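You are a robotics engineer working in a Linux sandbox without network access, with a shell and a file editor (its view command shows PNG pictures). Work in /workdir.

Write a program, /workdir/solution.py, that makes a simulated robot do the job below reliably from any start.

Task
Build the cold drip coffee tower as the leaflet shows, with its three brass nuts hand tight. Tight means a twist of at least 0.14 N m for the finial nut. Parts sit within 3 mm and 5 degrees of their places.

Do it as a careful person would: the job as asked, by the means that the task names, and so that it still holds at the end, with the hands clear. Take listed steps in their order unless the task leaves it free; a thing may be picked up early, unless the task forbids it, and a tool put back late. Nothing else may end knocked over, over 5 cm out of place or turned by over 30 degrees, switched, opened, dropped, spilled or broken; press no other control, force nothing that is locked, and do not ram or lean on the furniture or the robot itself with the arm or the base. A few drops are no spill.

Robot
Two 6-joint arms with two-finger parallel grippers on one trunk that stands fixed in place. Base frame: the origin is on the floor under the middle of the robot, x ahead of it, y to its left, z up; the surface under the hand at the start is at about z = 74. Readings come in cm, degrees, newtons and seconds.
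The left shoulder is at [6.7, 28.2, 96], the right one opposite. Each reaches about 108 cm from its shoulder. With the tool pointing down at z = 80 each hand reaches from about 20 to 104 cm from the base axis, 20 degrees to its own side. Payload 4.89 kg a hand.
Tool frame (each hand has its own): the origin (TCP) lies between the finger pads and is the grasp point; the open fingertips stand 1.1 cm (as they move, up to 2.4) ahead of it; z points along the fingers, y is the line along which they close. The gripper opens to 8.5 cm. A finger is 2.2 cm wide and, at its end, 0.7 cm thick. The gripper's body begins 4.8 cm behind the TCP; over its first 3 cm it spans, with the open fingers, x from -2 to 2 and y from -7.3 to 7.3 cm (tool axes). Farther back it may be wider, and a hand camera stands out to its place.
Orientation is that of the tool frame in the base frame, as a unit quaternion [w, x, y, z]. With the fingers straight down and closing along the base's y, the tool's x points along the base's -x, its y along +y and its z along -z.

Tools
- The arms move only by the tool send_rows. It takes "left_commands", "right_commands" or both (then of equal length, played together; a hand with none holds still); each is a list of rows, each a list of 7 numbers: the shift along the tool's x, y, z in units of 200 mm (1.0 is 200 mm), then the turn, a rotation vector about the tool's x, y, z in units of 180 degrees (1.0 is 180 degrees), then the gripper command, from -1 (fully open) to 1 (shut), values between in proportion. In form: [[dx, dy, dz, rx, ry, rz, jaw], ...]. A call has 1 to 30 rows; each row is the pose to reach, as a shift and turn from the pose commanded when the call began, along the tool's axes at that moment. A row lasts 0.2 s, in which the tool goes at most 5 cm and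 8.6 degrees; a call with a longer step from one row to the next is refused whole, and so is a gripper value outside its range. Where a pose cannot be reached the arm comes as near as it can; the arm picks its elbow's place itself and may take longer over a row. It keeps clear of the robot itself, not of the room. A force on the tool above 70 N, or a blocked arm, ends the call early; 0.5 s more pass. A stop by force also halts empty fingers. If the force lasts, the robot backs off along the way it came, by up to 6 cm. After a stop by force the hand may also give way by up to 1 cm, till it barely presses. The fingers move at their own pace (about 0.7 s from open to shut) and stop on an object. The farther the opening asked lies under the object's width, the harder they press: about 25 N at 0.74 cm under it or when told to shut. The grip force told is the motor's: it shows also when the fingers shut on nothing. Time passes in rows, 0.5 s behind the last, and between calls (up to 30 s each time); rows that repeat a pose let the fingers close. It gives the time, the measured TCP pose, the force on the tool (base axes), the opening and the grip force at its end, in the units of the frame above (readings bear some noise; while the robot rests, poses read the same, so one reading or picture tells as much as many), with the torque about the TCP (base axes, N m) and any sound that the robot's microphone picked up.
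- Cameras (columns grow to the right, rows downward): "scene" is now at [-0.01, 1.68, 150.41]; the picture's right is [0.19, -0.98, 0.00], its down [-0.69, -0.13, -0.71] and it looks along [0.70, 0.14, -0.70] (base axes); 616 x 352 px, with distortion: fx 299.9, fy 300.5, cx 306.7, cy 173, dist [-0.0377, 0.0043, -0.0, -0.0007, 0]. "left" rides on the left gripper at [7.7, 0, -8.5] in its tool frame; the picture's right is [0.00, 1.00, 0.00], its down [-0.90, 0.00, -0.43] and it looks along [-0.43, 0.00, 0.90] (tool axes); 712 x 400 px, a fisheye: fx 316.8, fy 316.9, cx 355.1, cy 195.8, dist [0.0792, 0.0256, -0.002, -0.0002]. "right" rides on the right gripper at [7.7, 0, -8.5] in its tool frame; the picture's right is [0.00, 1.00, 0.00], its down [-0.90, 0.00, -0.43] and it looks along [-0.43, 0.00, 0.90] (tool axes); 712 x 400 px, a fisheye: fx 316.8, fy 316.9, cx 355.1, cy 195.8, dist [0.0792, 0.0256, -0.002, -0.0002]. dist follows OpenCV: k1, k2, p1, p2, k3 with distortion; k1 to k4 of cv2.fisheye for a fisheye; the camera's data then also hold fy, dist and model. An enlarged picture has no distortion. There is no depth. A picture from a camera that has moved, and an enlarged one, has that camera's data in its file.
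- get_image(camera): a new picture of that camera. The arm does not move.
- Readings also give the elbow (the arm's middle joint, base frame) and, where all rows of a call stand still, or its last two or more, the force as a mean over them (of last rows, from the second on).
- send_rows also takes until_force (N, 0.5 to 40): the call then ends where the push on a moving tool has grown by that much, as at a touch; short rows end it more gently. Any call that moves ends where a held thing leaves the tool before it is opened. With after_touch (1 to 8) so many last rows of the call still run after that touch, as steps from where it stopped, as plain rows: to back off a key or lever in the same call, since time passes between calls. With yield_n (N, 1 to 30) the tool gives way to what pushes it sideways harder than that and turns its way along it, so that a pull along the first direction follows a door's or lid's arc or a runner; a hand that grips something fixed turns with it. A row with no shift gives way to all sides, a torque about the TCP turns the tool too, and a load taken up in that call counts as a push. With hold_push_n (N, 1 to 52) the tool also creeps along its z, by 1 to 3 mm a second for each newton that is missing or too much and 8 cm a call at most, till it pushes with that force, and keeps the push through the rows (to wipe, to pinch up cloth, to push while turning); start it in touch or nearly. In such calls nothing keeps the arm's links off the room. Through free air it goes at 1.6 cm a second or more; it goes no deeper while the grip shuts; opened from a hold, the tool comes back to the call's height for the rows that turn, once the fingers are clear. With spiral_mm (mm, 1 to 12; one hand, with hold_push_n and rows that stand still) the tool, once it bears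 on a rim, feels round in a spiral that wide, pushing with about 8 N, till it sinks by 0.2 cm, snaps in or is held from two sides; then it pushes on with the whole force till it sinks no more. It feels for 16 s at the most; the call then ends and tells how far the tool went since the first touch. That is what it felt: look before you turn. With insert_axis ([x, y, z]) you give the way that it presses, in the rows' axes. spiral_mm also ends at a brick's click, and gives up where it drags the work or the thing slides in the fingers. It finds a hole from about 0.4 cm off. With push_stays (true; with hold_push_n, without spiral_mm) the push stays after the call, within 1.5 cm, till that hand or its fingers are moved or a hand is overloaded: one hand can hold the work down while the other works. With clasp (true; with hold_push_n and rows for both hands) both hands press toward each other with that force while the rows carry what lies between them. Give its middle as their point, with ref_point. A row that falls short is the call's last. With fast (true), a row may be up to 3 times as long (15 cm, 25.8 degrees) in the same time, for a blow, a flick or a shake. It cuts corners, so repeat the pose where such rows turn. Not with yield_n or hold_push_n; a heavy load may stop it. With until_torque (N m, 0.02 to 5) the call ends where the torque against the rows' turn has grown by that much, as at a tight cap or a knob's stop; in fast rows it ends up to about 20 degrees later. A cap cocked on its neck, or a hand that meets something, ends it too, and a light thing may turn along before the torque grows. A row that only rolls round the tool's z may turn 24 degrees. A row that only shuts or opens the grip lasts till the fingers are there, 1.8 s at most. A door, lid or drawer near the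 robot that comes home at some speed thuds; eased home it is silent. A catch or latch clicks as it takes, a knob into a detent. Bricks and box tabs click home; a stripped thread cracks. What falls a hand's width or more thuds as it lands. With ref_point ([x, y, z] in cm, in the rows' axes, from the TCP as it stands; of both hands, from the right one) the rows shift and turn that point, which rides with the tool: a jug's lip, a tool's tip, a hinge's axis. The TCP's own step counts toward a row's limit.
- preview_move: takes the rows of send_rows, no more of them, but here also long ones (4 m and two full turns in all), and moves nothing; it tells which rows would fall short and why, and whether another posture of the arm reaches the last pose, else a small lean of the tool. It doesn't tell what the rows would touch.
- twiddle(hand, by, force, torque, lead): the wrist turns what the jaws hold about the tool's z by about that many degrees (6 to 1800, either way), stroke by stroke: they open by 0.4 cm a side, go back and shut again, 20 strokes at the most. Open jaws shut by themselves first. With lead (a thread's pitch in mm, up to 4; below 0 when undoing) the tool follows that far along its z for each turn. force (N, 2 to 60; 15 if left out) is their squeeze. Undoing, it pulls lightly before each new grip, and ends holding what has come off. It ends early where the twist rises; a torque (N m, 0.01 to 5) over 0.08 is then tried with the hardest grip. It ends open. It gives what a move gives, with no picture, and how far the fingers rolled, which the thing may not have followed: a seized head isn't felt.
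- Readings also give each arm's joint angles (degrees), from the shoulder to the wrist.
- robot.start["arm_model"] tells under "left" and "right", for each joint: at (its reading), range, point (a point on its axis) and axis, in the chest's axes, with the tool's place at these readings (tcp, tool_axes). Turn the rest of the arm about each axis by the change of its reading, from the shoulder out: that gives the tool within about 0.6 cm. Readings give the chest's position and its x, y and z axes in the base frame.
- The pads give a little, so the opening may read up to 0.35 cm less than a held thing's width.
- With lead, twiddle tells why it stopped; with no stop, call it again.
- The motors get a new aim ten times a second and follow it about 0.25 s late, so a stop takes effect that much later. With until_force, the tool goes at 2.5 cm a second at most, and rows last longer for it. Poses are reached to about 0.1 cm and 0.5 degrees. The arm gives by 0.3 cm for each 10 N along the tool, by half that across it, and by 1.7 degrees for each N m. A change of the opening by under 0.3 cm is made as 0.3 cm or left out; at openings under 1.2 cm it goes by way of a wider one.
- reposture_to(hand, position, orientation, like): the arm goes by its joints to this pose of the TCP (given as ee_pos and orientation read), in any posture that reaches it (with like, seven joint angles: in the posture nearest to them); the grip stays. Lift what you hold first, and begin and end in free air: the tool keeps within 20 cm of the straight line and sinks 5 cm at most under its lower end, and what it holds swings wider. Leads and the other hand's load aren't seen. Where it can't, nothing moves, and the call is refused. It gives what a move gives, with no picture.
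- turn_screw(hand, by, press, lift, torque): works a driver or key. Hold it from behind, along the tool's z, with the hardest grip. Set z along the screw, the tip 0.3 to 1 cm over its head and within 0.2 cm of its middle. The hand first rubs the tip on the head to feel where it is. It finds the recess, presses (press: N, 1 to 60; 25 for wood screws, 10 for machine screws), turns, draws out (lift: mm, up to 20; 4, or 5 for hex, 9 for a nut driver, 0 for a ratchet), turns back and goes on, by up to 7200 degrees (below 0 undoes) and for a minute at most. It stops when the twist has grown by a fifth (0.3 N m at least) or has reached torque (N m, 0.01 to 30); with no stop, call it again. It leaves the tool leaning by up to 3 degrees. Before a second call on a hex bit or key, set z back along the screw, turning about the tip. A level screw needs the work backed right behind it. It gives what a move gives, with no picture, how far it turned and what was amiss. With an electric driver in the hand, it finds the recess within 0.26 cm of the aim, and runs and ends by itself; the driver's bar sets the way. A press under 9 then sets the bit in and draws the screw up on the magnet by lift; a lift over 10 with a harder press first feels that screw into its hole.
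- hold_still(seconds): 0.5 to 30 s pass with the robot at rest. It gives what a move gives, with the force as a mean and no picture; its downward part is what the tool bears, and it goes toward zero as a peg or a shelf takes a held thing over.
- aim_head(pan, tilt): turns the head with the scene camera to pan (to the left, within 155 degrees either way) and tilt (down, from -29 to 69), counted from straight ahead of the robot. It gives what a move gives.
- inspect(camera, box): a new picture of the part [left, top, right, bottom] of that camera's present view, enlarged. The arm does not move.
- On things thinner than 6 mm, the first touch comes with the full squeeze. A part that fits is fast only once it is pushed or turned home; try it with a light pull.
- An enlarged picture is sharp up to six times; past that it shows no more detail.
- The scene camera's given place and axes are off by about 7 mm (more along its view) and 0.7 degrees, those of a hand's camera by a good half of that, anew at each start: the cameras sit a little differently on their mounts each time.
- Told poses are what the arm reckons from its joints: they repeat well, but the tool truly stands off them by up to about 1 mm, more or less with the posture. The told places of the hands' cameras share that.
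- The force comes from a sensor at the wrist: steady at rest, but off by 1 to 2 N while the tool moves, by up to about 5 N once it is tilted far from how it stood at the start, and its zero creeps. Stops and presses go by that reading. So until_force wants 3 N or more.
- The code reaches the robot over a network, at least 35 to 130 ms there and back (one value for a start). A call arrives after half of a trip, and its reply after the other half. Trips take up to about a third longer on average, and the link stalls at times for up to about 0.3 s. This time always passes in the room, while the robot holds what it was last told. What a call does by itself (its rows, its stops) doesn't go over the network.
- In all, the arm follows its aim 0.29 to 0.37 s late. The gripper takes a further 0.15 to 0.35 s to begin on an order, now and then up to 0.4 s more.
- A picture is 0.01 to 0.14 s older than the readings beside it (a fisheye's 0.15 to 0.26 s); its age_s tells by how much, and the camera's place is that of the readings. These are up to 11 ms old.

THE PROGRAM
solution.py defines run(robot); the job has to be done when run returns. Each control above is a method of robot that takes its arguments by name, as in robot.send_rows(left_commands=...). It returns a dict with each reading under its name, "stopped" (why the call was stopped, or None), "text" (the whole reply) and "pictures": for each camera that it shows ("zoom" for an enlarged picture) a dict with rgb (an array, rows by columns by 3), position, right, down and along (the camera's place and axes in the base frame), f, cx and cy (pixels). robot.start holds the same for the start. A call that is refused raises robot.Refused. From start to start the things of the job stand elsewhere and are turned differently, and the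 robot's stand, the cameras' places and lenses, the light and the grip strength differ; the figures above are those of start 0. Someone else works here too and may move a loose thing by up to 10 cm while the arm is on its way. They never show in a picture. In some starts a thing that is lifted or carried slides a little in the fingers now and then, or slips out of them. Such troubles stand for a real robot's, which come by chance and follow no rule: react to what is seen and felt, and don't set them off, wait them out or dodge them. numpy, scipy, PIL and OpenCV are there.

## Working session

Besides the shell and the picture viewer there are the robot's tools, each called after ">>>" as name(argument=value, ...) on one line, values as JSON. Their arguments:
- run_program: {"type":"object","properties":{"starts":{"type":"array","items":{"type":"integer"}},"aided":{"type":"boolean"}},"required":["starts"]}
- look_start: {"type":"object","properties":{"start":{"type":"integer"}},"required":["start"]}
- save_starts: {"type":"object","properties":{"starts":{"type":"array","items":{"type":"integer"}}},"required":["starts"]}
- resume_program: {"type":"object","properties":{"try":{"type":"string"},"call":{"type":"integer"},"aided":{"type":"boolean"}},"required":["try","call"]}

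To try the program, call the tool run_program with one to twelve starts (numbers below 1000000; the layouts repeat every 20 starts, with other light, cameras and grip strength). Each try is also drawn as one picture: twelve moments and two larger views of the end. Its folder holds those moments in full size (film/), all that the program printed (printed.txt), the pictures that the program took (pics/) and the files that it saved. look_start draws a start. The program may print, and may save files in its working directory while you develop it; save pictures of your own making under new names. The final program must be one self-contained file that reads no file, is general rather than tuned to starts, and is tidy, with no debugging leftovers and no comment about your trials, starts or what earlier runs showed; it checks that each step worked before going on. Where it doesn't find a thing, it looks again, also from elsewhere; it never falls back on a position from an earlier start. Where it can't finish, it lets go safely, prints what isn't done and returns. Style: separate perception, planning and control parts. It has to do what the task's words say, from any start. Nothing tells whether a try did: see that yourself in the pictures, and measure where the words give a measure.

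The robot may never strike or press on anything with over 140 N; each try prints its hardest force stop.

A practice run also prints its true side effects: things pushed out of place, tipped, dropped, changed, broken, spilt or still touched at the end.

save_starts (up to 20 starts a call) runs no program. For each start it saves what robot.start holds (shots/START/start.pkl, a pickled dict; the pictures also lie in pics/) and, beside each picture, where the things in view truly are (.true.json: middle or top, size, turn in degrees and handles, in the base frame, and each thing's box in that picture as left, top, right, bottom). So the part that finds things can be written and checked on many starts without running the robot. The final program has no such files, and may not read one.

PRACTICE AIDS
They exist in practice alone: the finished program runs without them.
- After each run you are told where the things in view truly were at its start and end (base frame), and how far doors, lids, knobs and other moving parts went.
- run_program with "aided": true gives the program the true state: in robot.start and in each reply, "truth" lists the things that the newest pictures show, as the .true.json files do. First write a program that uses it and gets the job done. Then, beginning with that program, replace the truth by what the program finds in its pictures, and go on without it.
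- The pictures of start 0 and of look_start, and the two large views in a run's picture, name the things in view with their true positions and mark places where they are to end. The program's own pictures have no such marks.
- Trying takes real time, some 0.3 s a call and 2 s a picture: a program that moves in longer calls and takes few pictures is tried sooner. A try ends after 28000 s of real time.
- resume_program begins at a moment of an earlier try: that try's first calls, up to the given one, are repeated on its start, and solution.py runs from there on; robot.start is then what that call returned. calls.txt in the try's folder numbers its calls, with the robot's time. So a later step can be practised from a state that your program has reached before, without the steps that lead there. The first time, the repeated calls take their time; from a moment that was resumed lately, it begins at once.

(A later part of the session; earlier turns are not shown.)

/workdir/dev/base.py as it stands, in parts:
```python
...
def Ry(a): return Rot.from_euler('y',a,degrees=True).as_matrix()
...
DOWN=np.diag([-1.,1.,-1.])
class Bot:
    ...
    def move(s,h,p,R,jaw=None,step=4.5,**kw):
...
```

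>>> run_program(starts=[0], aided=true)

```text
start 0: the program ran to its end; ended at 11 s after 23 calls; force stops 0; side effects: none; picture: runs/004_start0/film.png
truly, at the start (base frame, cm): tower foot middle [82.9, 18.0, 75.7], turned -90.0 degrees; long column middle [78.9, -16.2, 82.2], turned -84.0 degrees; studded column middle [72.9, -16.8, 81.2], turned -84.0 degrees; long column middle [79.5, -21.3, 82.2], turned -84.0 degrees; studded column middle [73.5, -22.0, 81.2], turned -84.0 degrees; long column middle [80.0, -26.5, 82.2], turned -84.0 degrees; studded column middle [74.1, -27.2, 81.2], turned -84.0 degrees; tower shelf middle [76.3, 39.6, 76.0], turned -36.0 degrees; tower shelf middle [103.2, 22.3, 74.6], turned 10.0 degrees; carafe middle [67.8, 61.6, 78.0], turned -3.0 degrees; carafe funnel middle [84.6, 61.2, 75.0], turned 121.0 degrees; filter holder middle [97.9, 51.0, 75.5], turned -128.0 degrees; filter disc middle [84.5, 3.5, 75.1], turned -53.0 degrees; amber grounds barrel middle [89.1, -27.5, 76.9], turned 75.0 degrees; drip spreader middle [63.5, -21.7, 74.8], turned -142.0 degrees; drip valve middle [72.6, -0.5, 75.7], turned 97.0 degrees
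truly, at the end (base frame, cm): tower foot middle [82.9, 18.0, 75.7], turned -90.0 degrees; long column middle [78.9, -16.2, 82.2], turned -84.0 degrees; studded column middle [72.9, -16.8, 81.2], turned -84.0 degrees; long column middle [79.5, -21.3, 82.2], turned -84.0 degrees; studded column middle [73.5, -22.0, 81.2], turned -84.0 degrees; long column middle [80.0, -26.5, 82.2], turned -84.0 degrees; studded column middle [74.1, -27.2, 81.2], turned -84.0 degrees; tower shelf middle [76.3, 39.6, 76.0], turned -36.0 degrees; tower shelf middle [103.2, 22.3, 74.6], turned 10.0 degrees; carafe middle [67.8, 61.6, 78.0], turned -3.0 degrees; carafe funnel middle [84.6, 61.2, 75.0], turned 121.0 degrees; filter holder middle [97.9, 51.0, 75.5], turned -128.0 degrees; filter disc middle [84.5, 3.5, 75.1], turned -53.0 degrees; amber grounds barrel middle [89.1, -27.5, 76.9], turned 75.0 degrees; drip spreader middle [63.5, -21.7, 74.8], turned -142.0 degrees; drip valve middle [72.6, -0.5, 75.7], turned 97.0 degrees
time_s: 8.3
left_ee_pos: [79.96, 39.92, 108.03]
left_orientation: [0.34, 0.0, 0.94, 0.002]
left_contact_force: [1.9, 2.9, -0.1]
left_ft_torque: [-0.31, 0.14, -0.25]
left_width: 8.53
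left_grasp_force: 0.1
left_joint angles: [-11.2, 18.4, 0.0, 95.7, 153.5, 83.0, -8.7]
left_elbow: [19.3, 43.9, 136.3]
right_ee_pos: [45.01, -44.99, 109.99]
right_orientation: [0.0, 0.0, 1.0, 0.001]
right_contact_force: [0.2, 0.2, -0.4]
right_ft_torque: [0.0, 0.02, 0.0]
right_width: 8.53
right_grasp_force: 0.1
right_joint angles: [-24.4, -16.9, 0.0, 110.5, 93.6, 89.9, -24.4]
right_elbow: [-4.99, -36.21, 136.7]
left joints allow a turn about the tool's z of: [160.0, -180.0]
chest position: [-0.01, 0.01, 96.02]
chest axes: [[1.0, -0.0001, 0.0], [0.0001, 1.0, 0.0], [0.0, 0.0, 1.0]]
head pan, tilt: [15.1, 31.9]
time_s: 10.4
left_ee_pos: [85.04, 41.97, 100.0]
left_orientation: [0.676, -0.003, 0.737, -0.002]
left_contact_force: [6.2, 5.9, -1.3]
left_ft_torque: [-0.07, -0.23, -0.81]
left_width: 8.53
left_grasp_force: 0.2
left_joint angles: [-14.1, 47.0, 0.0, 100.0, 232.0, 75.9, -0.8]
left_elbow: [36.31, 48.88, 125.0]
right_ee_pos: [45.01, -44.97, 109.99]
right_orientation: [0.0, 0.0, 1.0, 0.001]
right_contact_force: [0.0, 0.2, 0.0]
right_ft_torque: [-0.02, 0.0, 0.0]
right_width: 8.53
right_grasp_force: 0.1
right_joint angles: [-24.4, -16.9, 0.0, 110.5, 93.6, 89.9, -24.4]
right_elbow: [-5.01, -36.3, 136.7]
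left joints allow a turn about the tool's z of: [170.0, -170.0]
chest position: [-0.01, 0.01, 96.02]
chest axes: [[1.0, 0.0, 0.0001], [0.0, 1.0, 0.0], [-0.0001, 0.0, 1.0]]
head pan, tilt: [15.1, 31.9]
```

```bash
cd /workdir; ls runs/004_start0/pics/*.png; cat > dev/mont.py <<'EOF'
import sys,cv2,numpy as np
def mont(files,out,cols=2,scale=1.0,label=True):
    ims=[cv2.imread(f) if isinstance(f,str) else f for f in files]
    if scale!=1: ims=[cv2.resize(i,None,fx=scale,fy=scale,interpolation=cv2.INTER_CUBIC if scale>1 else cv2.INTER_AREA) for i in ims]
    h=max(i.shape[0] for i in ims); w=max(i.shape[1] for i in ims)
    rows=(len(ims)+cols-1)//cols
    M=np.zeros((rows*h,cols*w,3),np.uint8)
    for k,i in enumerate(ims):
        i=i.copy()
        if label and isinstance(files[k],str): cv2.putText(i,files[k].split('/')[-1],(3,14),0,0.5,(0,255,0),1)
        M[k//cols*h:k//cols*h+i.shape[0],k%cols*w:k%cols*w+i.shape[1]]=i
    cv2.imwrite(out,M)
if __name__=='__main__':
    mont(sys.argv[4:],sys.argv[1],int(sys.argv[2]),float(sys.argv[3]))
EOF
cd runs/004_start0/pics; python3 /workdir/dev/mont.py /tmp/a.png 2 1 $(ls *_zoom.png | head -7)  0[1-9]*_left.png
```

```text
runs/004_start0/pics/000_left.png
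runs/004_start0/pics/000_right.png
runs/004_start0/pics/000_scene.png
runs/004_start0/pics/005_zoom.png
runs/004_start0/pics/006_zoom.png
runs/004_start0/pics/007_zoom.png
runs/004_start0/pics/008_zoom.png
runs/004_start0/pics/009_zoom.png
runs/004_start0/pics/010_zoom.png
runs/004_start0/pics/011_zoom.png
runs/004_start0/pics/013_left.png
runs/004_start0/pics/016_left.png
runs/004_start0/pics/017_zoom.png
runs/004_start0/pics/018_zoom.png
runs/004_start0/pics/019_zoom.png
runs/004_start0/pics/020_zoom.png
runs/004_start0/pics/021_zoom.png
runs/004_start0/pics/022_zoom.png
runs/004_start0/pics/023_zoom.png
runs/004_start0/pics/024_zoom.png
runs/004_start0/pics/025_zoom.png
```

View /tmp/a.png

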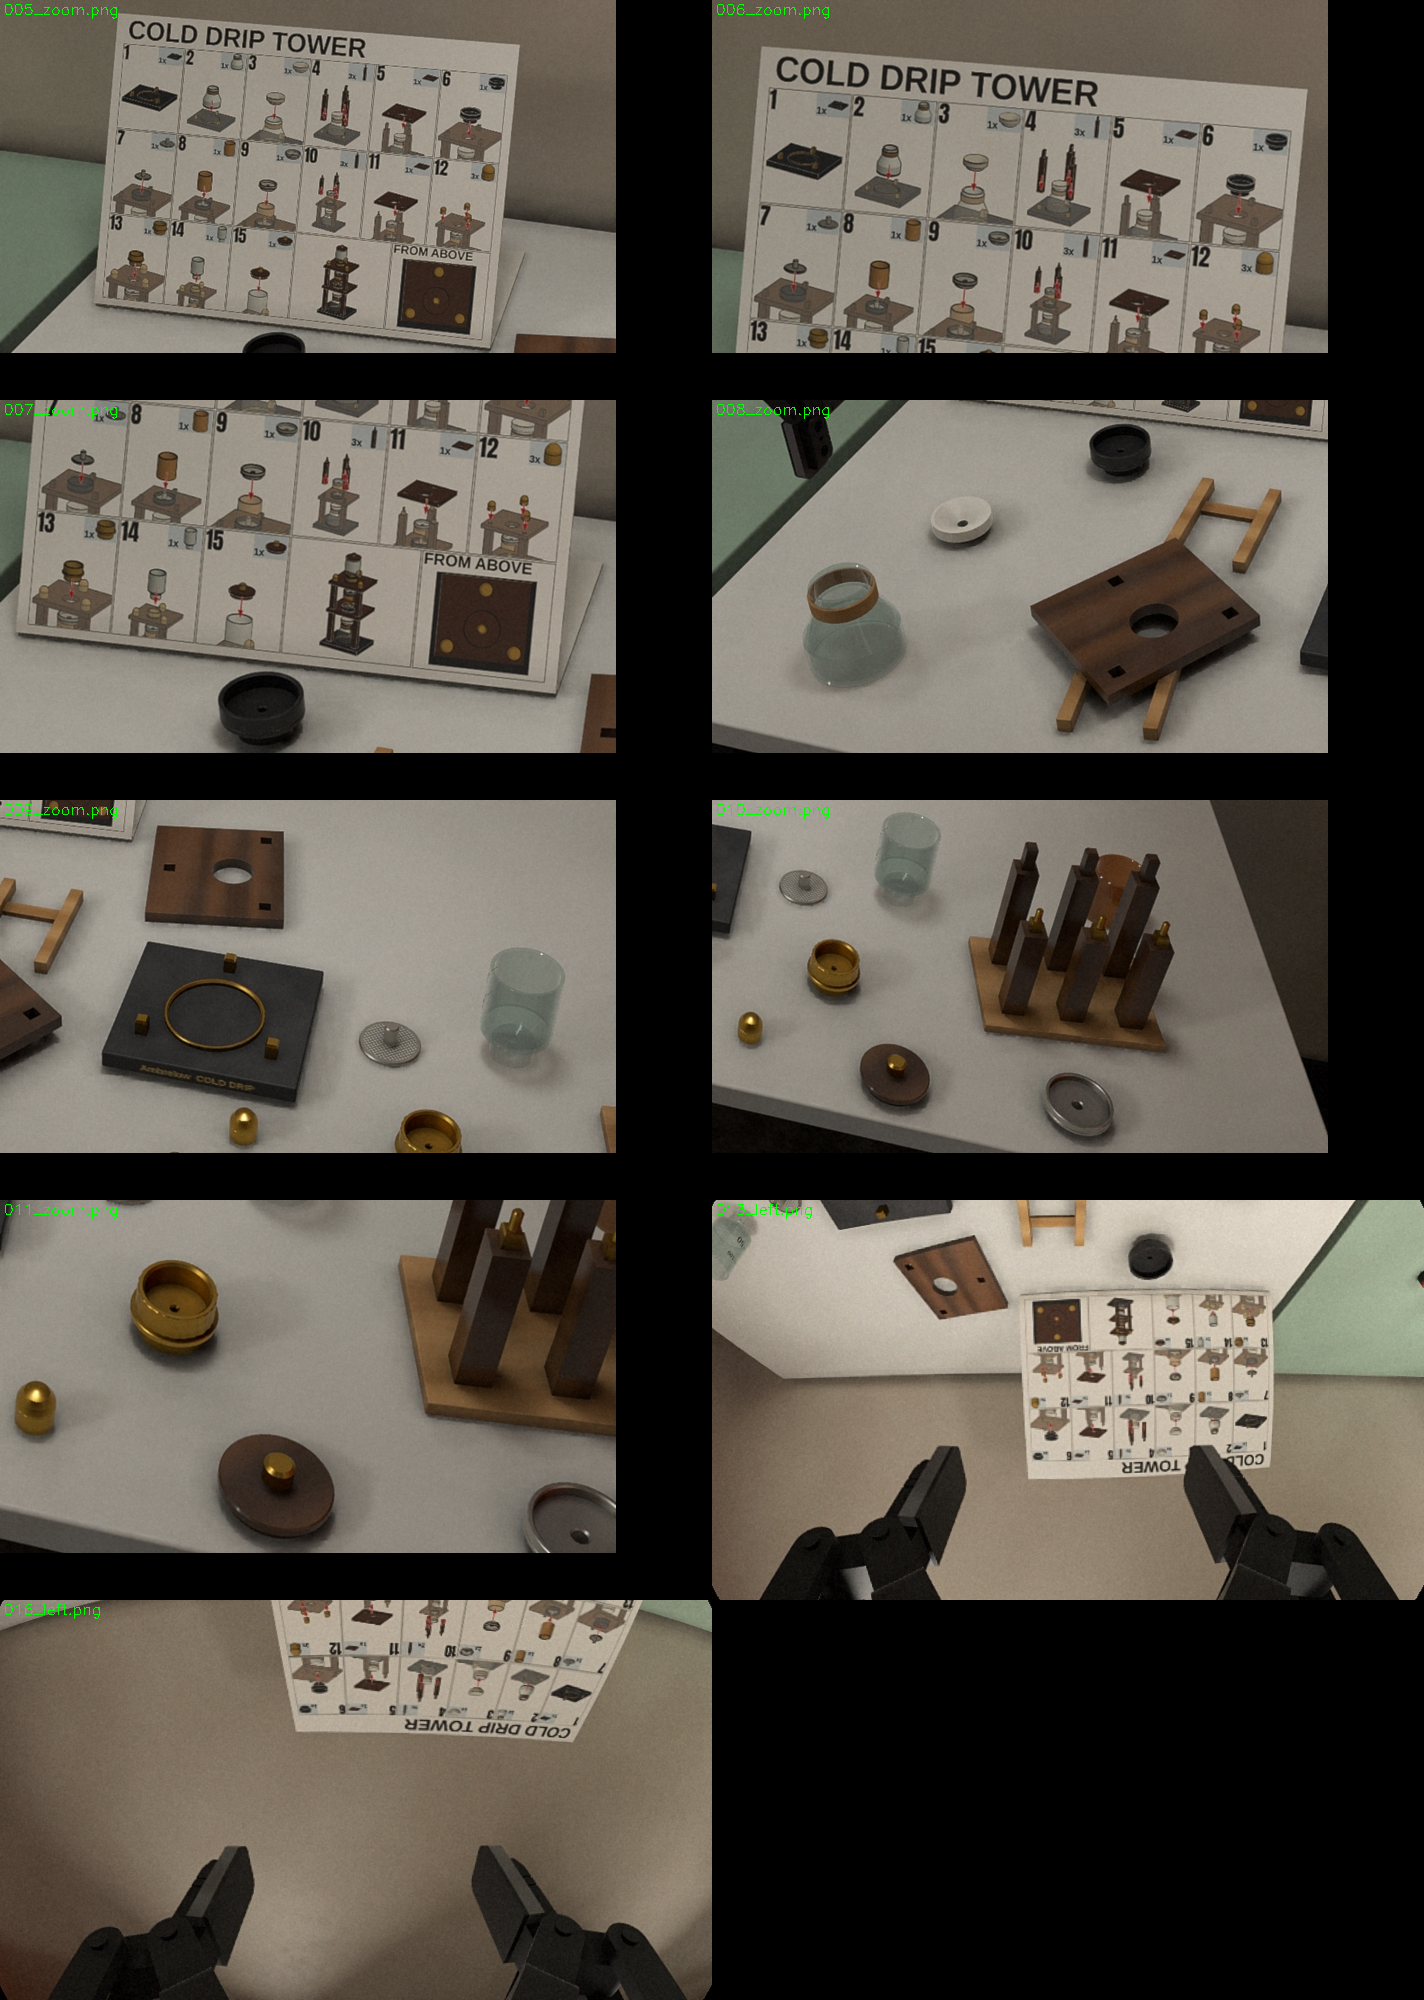

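```bash
cd /workdir; cat > dev/e1.py <<'EOF'
def run(robot):
    b=Bot(robot)
    r=b.move('left',[80,40,108],Ry(-40)@DOWN)
    r=b.move('left',[92,43,99],Ry(-35)@DOWN)
    print(r['text'])
    robot.get_image(camera='left')
    for y in (40,120,200):
      for x in (150,270,390):
        robot.inspect(camera='left',box=[x,y,x+170,y+96])
EOF
cat dev/base.py dev/e1.py > solution.py; python3 -c "
import json
for c in ['left','right']:
  for s in (0,7,16):
    print([t['name'] for t in json.load(open(f'shots/{s}/pics/000_{c}.true.json'))['things']])
"
```

```text
['tower foot', 'long column', 'studded column', 'long column', 'studded column', 'long column', 'studded column', 'tower shelf', 'tower shelf', 'carafe', 'carafe funnel', 'filter holder', 'filter disc', 'amber grounds barrel', 'drip spreader', 'drip valve']
['tower foot', 'long column', 'studded column', 'long column', 'studded column', 'long column', 'studded column', 'tower shelf', 'tower shelf', 'carafe', 'carafe funnel', 'filter holder', 'filter disc', 'amber grounds barrel', 'drip spreader', 'drip valve']
['tower foot', 'long column', 'studded column', 'long column', 'studded column', 'long column', 'studded column', 'tower shelf', 'tower shelf', 'carafe', 'carafe funnel', 'filter holder', 'filter disc', 'amber grounds barrel', 'drip spreader', 'drip valve']
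['tower foot', 'long column', 'studded column', 'long column', 'studded column', 'long column', 'studded column', 'tower shelf', 'tower shelf', 'carafe', 'carafe funnel', 'filter holder', 'filter disc', 'amber grounds barrel', 'drip spreader', 'drip valve']
['tower foot', 'long column', 'studded column', 'long column', 'studded column', 'long column', 'studded column', 'tower shelf', 'tower shelf', 'carafe', 'carafe funnel', 'filter holder', 'filter disc', 'amber grounds barrel', 'drip spreader', 'drip valve']
['tower foot', 'long column', 'studded column', 'long column', 'studded column', 'long column', 'studded column', 'tower shelf', 'tower shelf', 'carafe', 'carafe funnel', 'filter holder', 'filter disc', 'amber grounds barrel', 'drip spreader', 'drip valve']
```

>>> run_program(starts=[0])

```text
start 0: the program ran to its end; ended at 5 s after 12 calls; force stops 0; side effects: none; picture: runs/005_start0/film.png
truly, at the start (base frame, cm): tower foot middle [82.9, 18.0, 75.7], turned -90.0 degrees; long column middle [78.9, -16.2, 82.2], turned -84.0 degrees; studded column middle [72.9, -16.8, 81.2], turned -84.0 degrees; long column middle [79.5, -21.3, 82.2], turned -84.0 degrees; studded column middle [73.5, -22.0, 81.2], turned -84.0 degrees; long column middle [80.0, -26.5, 82.2], turned -84.0 degrees; studded column middle [74.1, -27.2, 81.2], turned -84.0 degrees; tower shelf middle [76.3, 39.6, 76.0], turned -36.0 degrees; tower shelf middle [103.2, 22.3, 74.6], turned 10.0 degrees; carafe middle [67.8, 61.6, 78.0], turned -3.0 degrees; carafe funnel middle [84.6, 61.2, 75.0], turned 121.0 degrees; filter holder middle [97.9, 51.0, 75.5], turned -128.0 degrees; filter disc middle [84.5, 3.5, 75.1], turned -53.0 degrees; amber grounds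 barrel middle [89.1, -27.5, 76.9], turned 75.0 degrees; drip spreader middle [63.5, -21.7, 74.8], turned -142.0 degrees; drip valve middle [72.6, -0.5, 75.7], turned 97.0 degrees
truly, at the end (base frame, cm): tower foot middle [82.9, 18.0, 75.7], turned -90.0 degrees; long column middle [78.9, -16.2, 82.2], turned -84.0 degrees; studded column middle [72.9, -16.8, 81.2], turned -84.0 degrees; long column middle [79.5, -21.3, 82.2], turned -84.0 degrees; studded column middle [73.5, -22.0, 81.2], turned -84.0 degrees; long column middle [80.0, -26.5, 82.2], turned -84.0 degrees; studded column middle [74.1, -27.2, 81.2], turned -84.0 degrees; tower shelf middle [76.3, 39.6, 76.0], turned -36.0 degrees; tower shelf middle [103.2, 22.3, 74.6], turned 10.0 degrees; carafe middle [67.8, 61.6, 78.0], turned -3.0 degrees; carafe funnel middle [84.6, 61.2, 75.0], turned 121.0 degrees; filter holder middle [97.9, 51.0, 75.5], turned -128.0 degrees; filter disc middle [84.5, 3.5, 75.1], turned -53.0 degrees; amber grounds barrel middle [89.1, -27.5, 76.9], turned 75.0 degrees; drip spreader middle [63.5, -21.7, 74.8], turned -142.0 degrees; drip valve middle [72.6, -0.5, 75.7], turned 97.0 degrees
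time_s: 4.0
left_ee_pos: [91.95, 43.01, 99.02]
left_orientation: [0.301, 0.002, 0.954, -0.003]
left_contact_force: [1.1, 2.7, -0.2]
left_ft_torque: [-0.32, 0.06, -0.2]
left_width: 8.53
left_grasp_force: 0.1
left_joint angles: [-11.7, 39.0, 0.0, 74.9, 148.2, 82.9, -9.7]
left_elbow: [32.31, 46.71, 129.01]
right_ee_pos: [59.48, -24.31, 99.42]
right_orientation: [0.0, 0.0, 1.0, 0.0]
right_contact_force: [0.2, -0.3, -0.2]
right_ft_torque: [0.07, 0.02, 0.0]
right_width: 8.53
right_grasp_force: 0.0
right_joint angles: [4.5, 11.1, 0.0, 100.0, 111.0, 89.9, 4.5]
right_elbow: [14.12, -40.7, 137.69]
left joints allow a turn about the tool's z of: [160.0, -180.0]
chest position: [-0.01, 0.01, 96.02]
chest axes: [[1.0, -0.0001, 0.0001], [0.0001, 1.0, 0.0], [-0.0001, 0.0, 1.0]]
head pan, tilt: [11.1, 44.5]
```

```bash
cd /workdir/runs/005_start0/pics; python3 -c "
import sys,glob,cv2; sys.path.insert(0,'/workdir/dev')
from mont import mont
f=sorted(glob.glob('*_zoom.png'))[::-1]
mont([cv2.imread(x)[::-1,::-1] for x in f],'/tmp/a.png',3,0.9)
"
```

```text
(no output)
```

View /tmp/a.png

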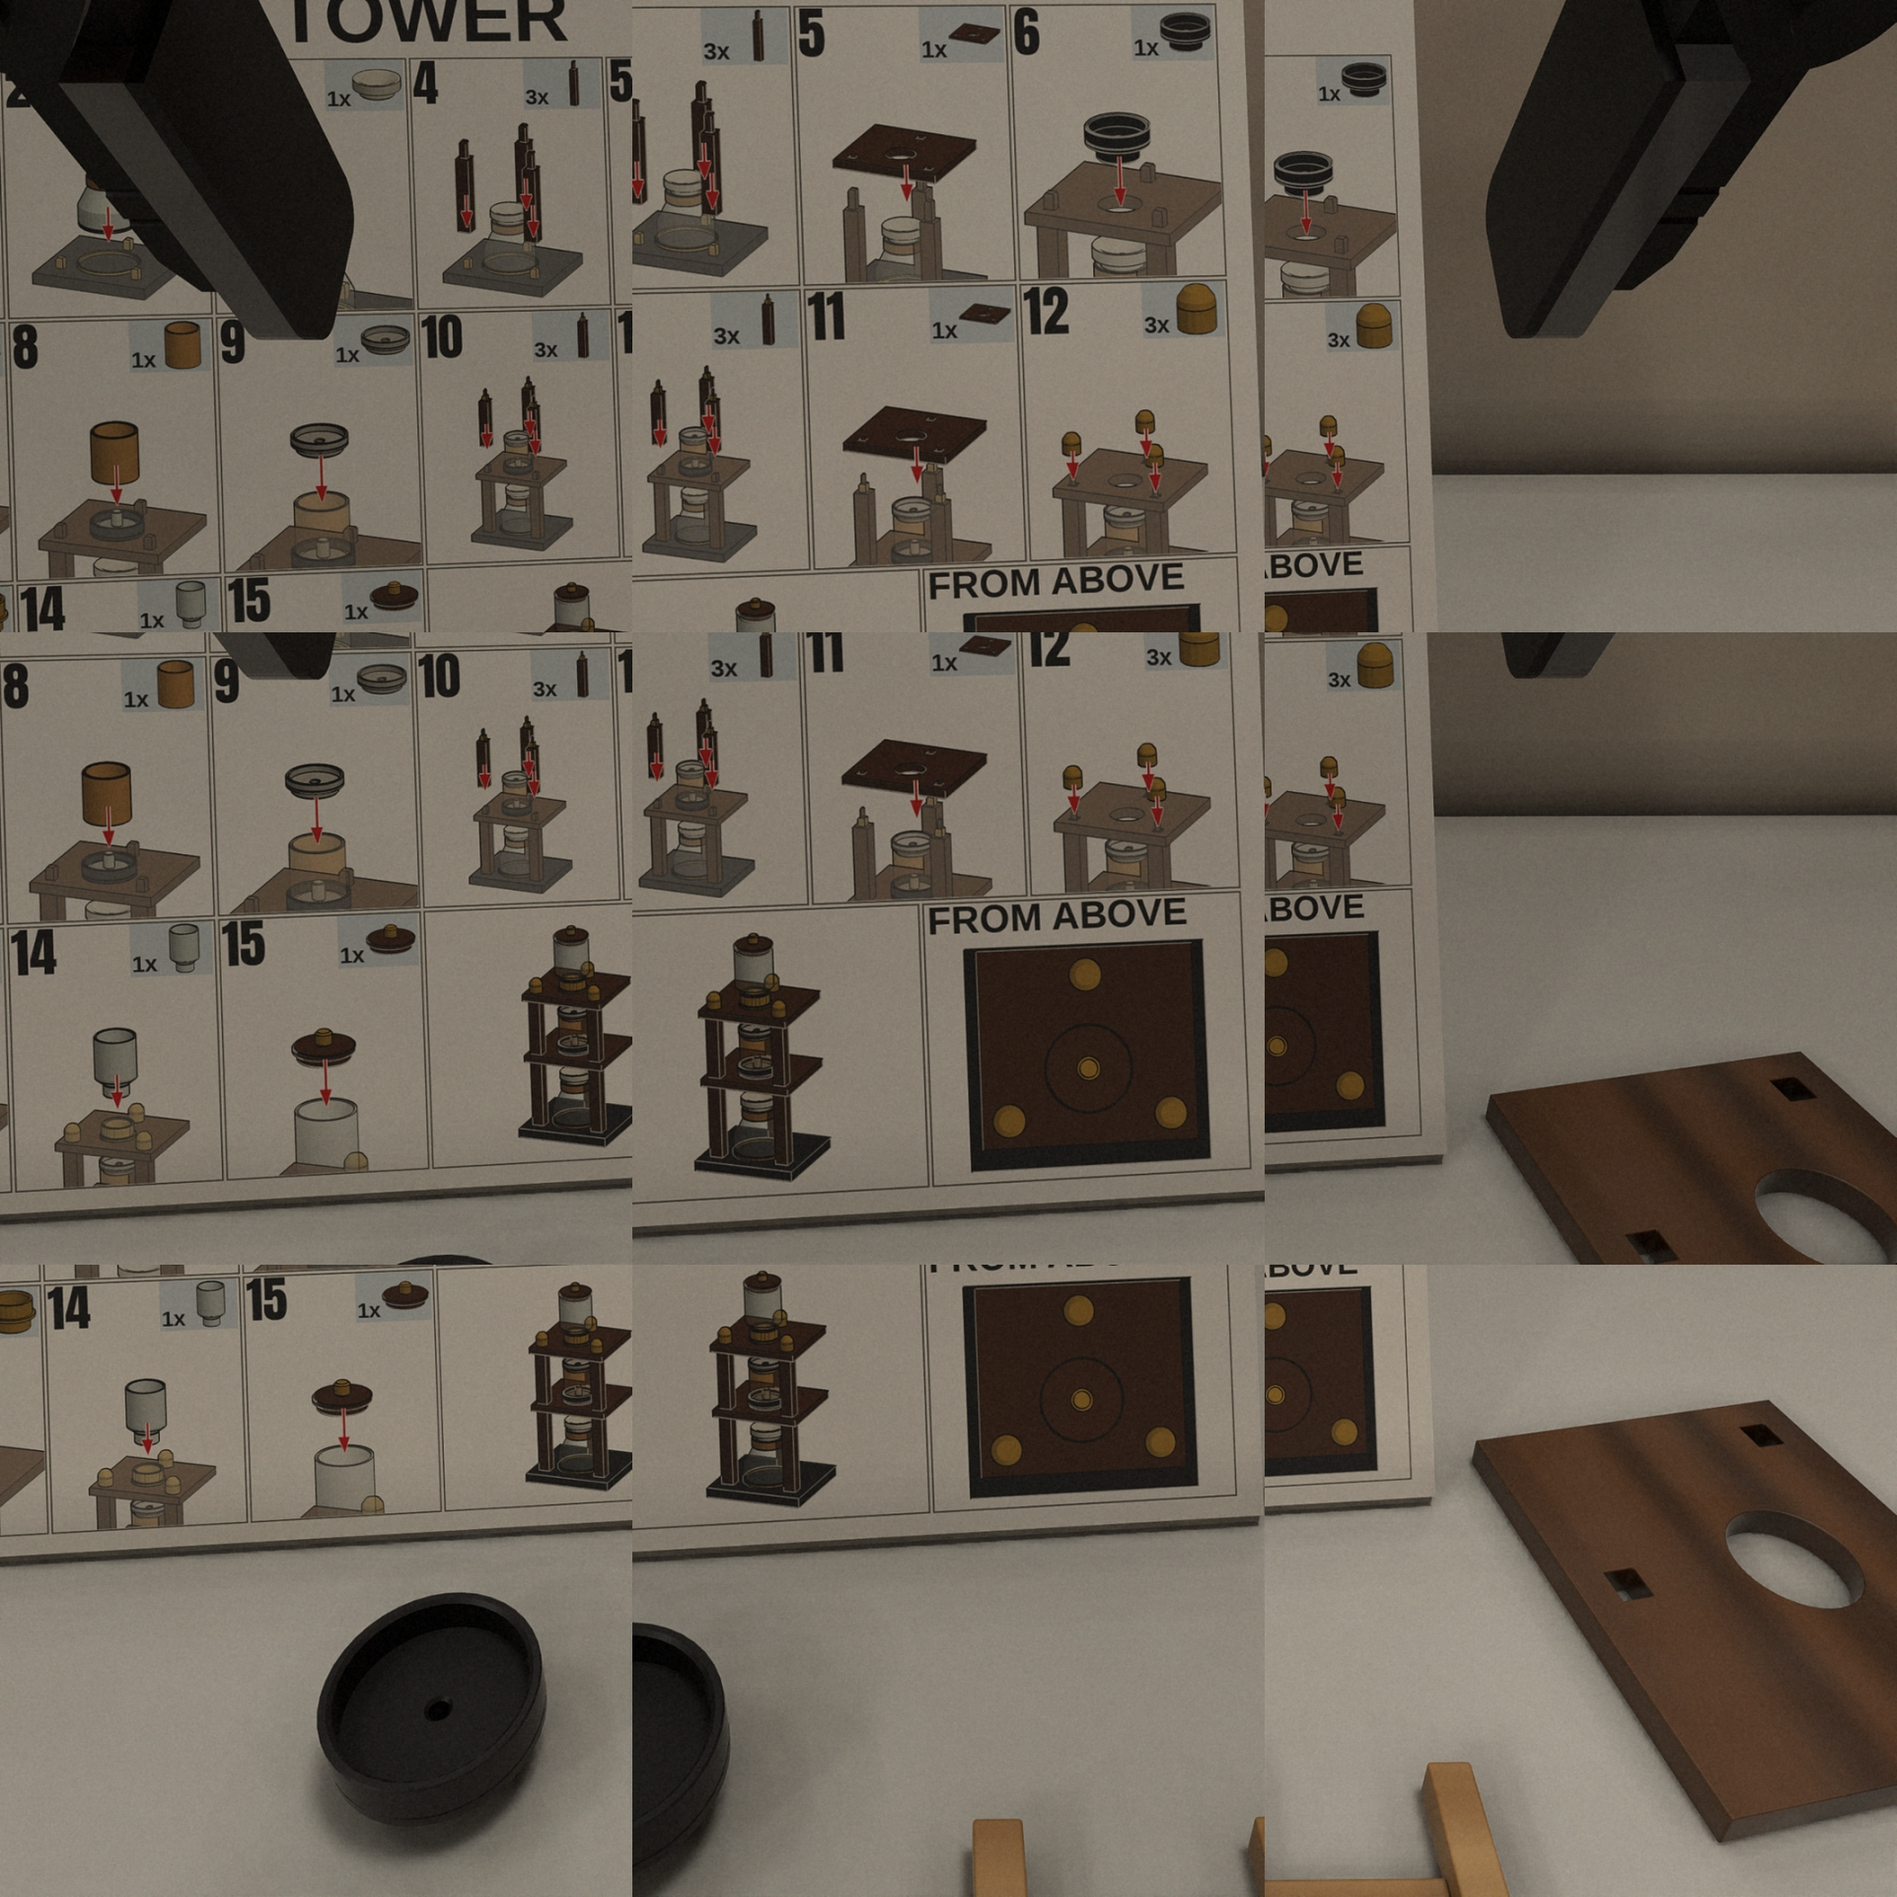

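```bash
cd /workdir; python3 -c "
import json,pickle
ab={'tower foot':'foot','long column':'L','studded column':'S','tower shelf':'shelf','carafe':'car','carafe funnel':'fun','filter holder':'hol','filter disc':'disc','amber grounds barrel':'bar','drip spreader':'spr','drip valve':'val'}
for s in range(20):
    d=json.load(open(f'shots/{s}/pics/000_scene.true.json'))['things']
    o=[]
    for i,t in enumerate(d):
        if i in (1,2,5,6): 
            if t['tilt']==0: continue
        c=t['centre']
        e=''
        if t['name'] in('tower foot','tower shelf','long column'): e=f\",z{c[2]} y{t['yaw']:.0f}\"
        if t['tilt']: e+=f\" TILT{t['tilt']}\"
        o.append(f\"{ab[t['name']]}({c[0]:.0f},{c[1]:.0f}{e})\")
    print(s,' '.join(o))
    sz={(t['name'],tuple(t['size']),tuple(t['foot_top_z'])) for t in d}
    if s==0: sz0=sz
    if sz-sz0: print('     ',sz-sz0)
"
cat > dev/e1.py <<'EOF'
def run(robot):
    b=Bot(robot)
    r=b.move('left',[45,55,112],DOWN)
    r=b.move('right',[45,-55,112],DOWN)
    r=robot.aim_head(pan=4,tilt=42)
    robot.get_image(camera='scene')
    robot.inspect(camera='scene',box=[130,80,320,220])
    robot.inspect(camera='scene',box=[290,80,480,220])
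EOF
cat dev/base.py dev/e1.py > solution.py
```

```text
0 foot(83,18,z75.7 y-90) L(80,-21,z82.2 y-84) S(74,-22) shelf(76,40,z76.0 y-36) shelf(103,22,z74.6 y10) car(68,62) fun(85,61) hol(98,51) disc(84,4) bar(89,-28) spr(64,-22) val(73,-0)
1 foot(80,8,z75.7 y5) L(90,-33,z82.2 y-74) S(84,-35) shelf(74,28,z76.0 y86) shelf(93,26,z76.0 y-93) car(86,52) fun(77,47) hol(89,40) disc(66,9) bar(87,-15) spr(69,-38) val(69,-11)
2 foot(80,8,z75.7 y-80) L(93,-31,z82.2 y-59) S(88,-34) shelf(75,30,z76.0 y-91) shelf(92,29,z76.0 y-109) car(98,43) fun(84,48) hol(66,48) disc(74,-11) bar(87,-7) spr(64,-14) val(66,-5)
3 foot(82,0,z75.7 y-78) L(80,-27,z82.2 y-87) S(74,-27) shelf(70,25,z76.0 y-92) shelf(96,28,z75.9 y97 TILT10) car(87,48) fun(75,41) hol(66,44) disc(64,9) bar(79,-50) spr(65,-30) val(68,-13)
      {('tower shelf', (14.4, 13.0, 1.2), (74.0, 77.7))}
4 foot(80,23,z75.7 y-107) L(82,-12,z82.2 y-84) S(76,-13) shelf(74,46,z76.0 y-88) shelf(92,46,z76.0 y-5) car(87,64) fun(68,69) hol(67,58) disc(66,-22) bar(98,23) spr(64,-8) val(64,31)
5 foot(86,10,z75.7 y-1) L(81,-26,z82.2 y-103) S(75,-24) shelf(76,39,z76.0 y-3) shelf(94,38,z75.9 y178 TILT11) car(80,53) fun(62,46) hol(61,36) disc(70,28) bar(93,-15) spr(66,-24) val(70,-2)
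      {('tower shelf', (14.4, 13.0, 1.2), (74.0, 77.8))}
6 foot(89,5,z75.7 y-94) L(88,-18,z82.2 y-51) S(83,-21) shelf(68,32,z76.0 y-172) shelf(94,33,z76.0 y63) car(90,55) fun(80,44) hol(68,51) disc(100,-9) bar(68,-37) spr(77,-35) val(74,7)
7 foot(84,16,z75.7 y-89) L(83,-18,z82.2 y-82) S(77,-19) shelf(72,43,z76.0 y-85) shelf(94,40,z76.0 y72) car(100,58) fun(86,54) hol(68,57) disc(69,-17) bar(70,-1) spr(93,-24) val(101,3)
8 foot(88,4,z75.7 y-90) L(86,-32,z82.2 y-87) S(80,-33) shelf(67,32,z75.5 y-97 TILT6) shelf(85,24,z76.0 y-160) car(90,41) fun(79,40) hol(64,46) disc(66,4) bar(73,-45) spr(105,-8) val(68,-32)
      {('tower shelf', (14.4, 13.0, 1.2), (74.0, 77.0))}
9 foot(87,19,z75.7 y-88) L(84,-19,z82.2 y-82) S(78,-20) shelf(69,38,z76.0 y170) shelf(88,39,z76.0 y-90) car(85,57) fun(95,52) hol(70,57) disc(69,7) bar(95,-6) spr(65,-25) val(81,-3)
10 foot(100,3,z75.7 y64) L(85,-37,z82.2 y-109) S(80,-35) shelf(70,21,z76.0 y-180) shelf(91,23,z76.0 y-90) car(88,37) fun(71,40) hol(86,50) disc(66,-42) bar(111,-18) spr(71,-13) val(91,-21)
11 foot(77,13,z75.7 y157) L(86,-23,z82.2 y-76) S(80,-24) shelf(73,34,z76.0 y14) shelf(95,33,z76.0 y-86) car(86,52) fun(64,48) hol(73,49) disc(93,9) bar(100,-19) spr(67,-26) val(64,-8)
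12 foot(82,11,z75.7 y93) L(93,-24,z82.2 y-71) S(87,-26) shelf(68,34,z76.0 y-20) shelf(88,34,z76.0 y92) car(83,48) fun(80,61) hol(68,58) disc(94,-9) bar(68,8) spr(66,-21) val(70,-8)
13 foot(79,24,z75.7 y101) L(86,-9,z82.2 y-82) S(80,-10) shelf(75,43,z76.0 y-83) shelf(93,44,z76.0 y-85) car(89,62) fun(79,57) hol(69,63) disc(65,30) bar(99,-10) spr(77,-24) val(105,9)
14 foot(78,20,z75.7 y-91) L(83,-14,z82.2 y-72) S(77,-16) shelf(70,37,z76.0 y-90) shelf(88,38,z76.0 y-88) car(78,54) fun(65,52) hol(93,53) disc(94,-18) bar(66,6) spr(90,-30) val(96,15)
15 foot(87,20,z75.7 y-90) L(90,-20,z82.2 y-88) S(84,-20) shelf(74,39,z76.0 y81) shelf(98,37,z76.0 y-89) car(92,52) fun(89,62) hol(71,60) disc(73,-30) bar(104,-18) spr(72,-16) val(69,8)
16 foot(78,14,z75.7 y-96) L(86,-23,z82.2 y-86) S(80,-23) shelf(70,37,z76.0 y180) shelf(94,34,z76.0 y-81) car(88,60) fun(91,48) hol(74,58) disc(64,8) bar(69,-33) spr(76,-9) val(101,-16)
17 foot(83,3,z75.7 y-89) L(87,-31,z82.2 y-87) S(81,-31) shelf(68,30,z75.7 y107 TILT7) shelf(88,24,z76.0 y-94) car(95,39) fun(83,36) hol(72,45) disc(83,-11) bar(105,-32) spr(78,-46) val(62,-13)
      {('tower shelf', (14.4, 13.0, 1.2), (74.0, 77.4))}
18 foot(82,3,z75.7 y-89) L(82,-27,z82.2 y-72) S(77,-29) shelf(70,23,z76.0 y-89) shelf(86,19,z76.0 y178) car(89,50) fun(73,46) hol(83,35) disc(88,-12) bar(98,-5) spr(97,-30) val(67,-9)
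19 foot(90,10,z75.7 y6) L(86,-24,z82.2 y-90) S(80,-24) shelf(67,30,z76.0 y100) shelf(91,32,z76.0 y106) car(94,50) fun(71,55) hol(81,57) disc(80,-9) bar(80,-38) spr(66,-27) val(95,-14)
```

```bash
cd /workdir; python3 -c "
import sys,glob,cv2,pickle; sys.path.insert(0,'/workdir/dev')
from mont import mont
ims=[]
for s in range(20):
    st=pickle.load(open(f'shots/{s}/start.pkl','rb'))
    im=st['pictures']['scene']['rgb'][:,:,::-1][60:250,130:490].copy()
    cv2.putText(im,str(s),(3,14),0,0.5,(0,255,0),1)
    ims.append(im)
    p=st['pictures']; print(s,p['scene']['rgb'].shape,p['scene']['f'],p['scene']['position'],p['left']['rgb'].shape,p['left']['f'],p['left']['cx'],p['left']['cy'],p['left'].get('model'),p['right']['f'], st['chest position'], p['left']['position']-st['left_ee_pos'])
mont(ims,'/tmp/a.png',4,1.3)
"
```

```text
0 (352, 616, 3) 299.9 [-1.0000e-02  1.6800e+00  1.5041e+02] (400, 712, 3) 316.8 355.1 195.8 fisheye 316.8 [-0.01, 0.01, 96.02] [-7.71  0.04  8.45]
1 (352, 616, 3) 260.4 [  0.26   0.16 150.6 ] (400, 712, 3) 316.8 355.1 195.8 fisheye 316.8 [0.02, -0.01, 96.01] [-7.65  0.02  8.42]
2 (352, 616, 3) 290.9 [  0.23   0.29 150.54] (400, 712, 3) 316.8 355.1 195.8 fisheye 316.8 [-0.0, -0.01, 96.0] [-7.67 -0.02  8.44]
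3 (352, 616, 3) 261.7 [ 2.8000e-01 -3.0000e-02  1.5062e+02] (400, 712, 3) 316.8 355.1 195.8 fisheye 316.8 [-0.01, -0.01, 95.99] [-7.66 -0.03  8.44]
4 (352, 616, 3) 241.1 [ -0.37   2.64 150.22] (400, 712, 3) 316.8 355.1 195.8 fisheye 316.8 [-0.02, -0.01, 95.99] [-7.75  0.01  8.44]
5 (352, 616, 3) 244.9 [1.000e-01 9.700e-01 1.504e+02] (400, 712, 3) 316.8 355.1 195.8 fisheye 316.8 [0.02, -0.01, 96.01] [-7.68 -0.03  8.43]
6 (352, 616, 3) 273.3 [  0.22   0.76 150.58] (400, 712, 3) 316.8 355.1 195.8 fisheye 316.8 [0.0, -0.0, 95.99] [-7.71 -0.03  8.42]
7 (352, 616, 3) 289.5 [  0.83   0.39 151.83] (400, 712, 3) 316.8 355.1 195.8 fisheye 316.8 [0.02, -0.0, 96.0] [-7.66 -0.06  8.49]
8 (352, 616, 3) 270.4 [  0.27   0.17 150.61] (400, 712, 3) 316.8 355.1 195.8 fisheye 316.8 [0.0, -0.0, 96.0] [-7.62  0.    8.45]
9 (352, 616, 3) 232.3 [ -0.18   2.1  150.26] (400, 712, 3) 316.8 355.1 195.8 fisheye 316.8 [-0.01, 0.01, 96.02] [-7.65  0.06  8.44]
10 (352, 616, 3) 261.0 [4.2000e-01 2.0000e-02 1.5088e+02] (400, 712, 3) 316.8 355.1 195.8 fisheye 316.8 [0.02, 0.0, 96.0] [-7.63  0.03  8.45]
11 (352, 616, 3) 250.9 [  0.2    0.84 150.56] (400, 712, 3) 316.8 355.1 195.8 fisheye 316.8 [0.0, 0.01, 96.01] [-7.69  0.05  8.47]
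12 (352, 616, 3) 238.6 [  0.2    1.61 150.75] (400, 712, 3) 316.8 355.1 195.8 fisheye 316.8 [0.0, -0.01, 96.02] [-7.66  0.09  8.45]
13 (352, 616, 3) 236.2 [1.400e-01 1.820e+00 1.507e+02] (400, 712, 3) 316.8 355.1 195.8 fisheye 316.8 [0.0, 0.01, 96.01] [-7.65  0.03  8.45]
14 (352, 616, 3) 271.1 [ -0.     1.22 150.27] (400, 712, 3) 316.8 355.1 195.8 fisheye 316.8 [0.01, 0.01, 96.0] [-7.73 -0.01  8.45]
15 (352, 616, 3) 264.0 [  0.3    1.23 150.81] (400, 712, 3) 316.8 355.1 195.8 fisheye 316.8 [0.0, 0.0, 96.01] [-7.68  0.03  8.46]
16 (352, 616, 3) 300.2 [  0.7    2.01 152.03] (400, 712, 3) 316.8 355.1 195.8 fisheye 316.8 [0.0, -0.02, 96.0] [-7.62 -0.08  8.48]
17 (352, 616, 3) 267.6 [  0.24  -0.2  150.56] (400, 712, 3) 316.8 355.1 195.8 fisheye 316.8 [0.01, -0.0, 96.02] [-7.65  0.09  8.45]
18 (352, 616, 3) 282.9 [  0.31   0.36 150.69] (400, 712, 3) 316.8 355.1 195.8 fisheye 316.8 [0.01, -0.01, 95.99] [-7.65 -0.05  8.48]
19 (352, 616, 3) 291.7 [1.5000e-01 7.4000e-01 1.5045e+02] (400, 712, 3) 316.8 355.1 195.8 fisheye 316.8 [-0.0, 0.02, 96.0] [-7.71  0.02  8.43]
```

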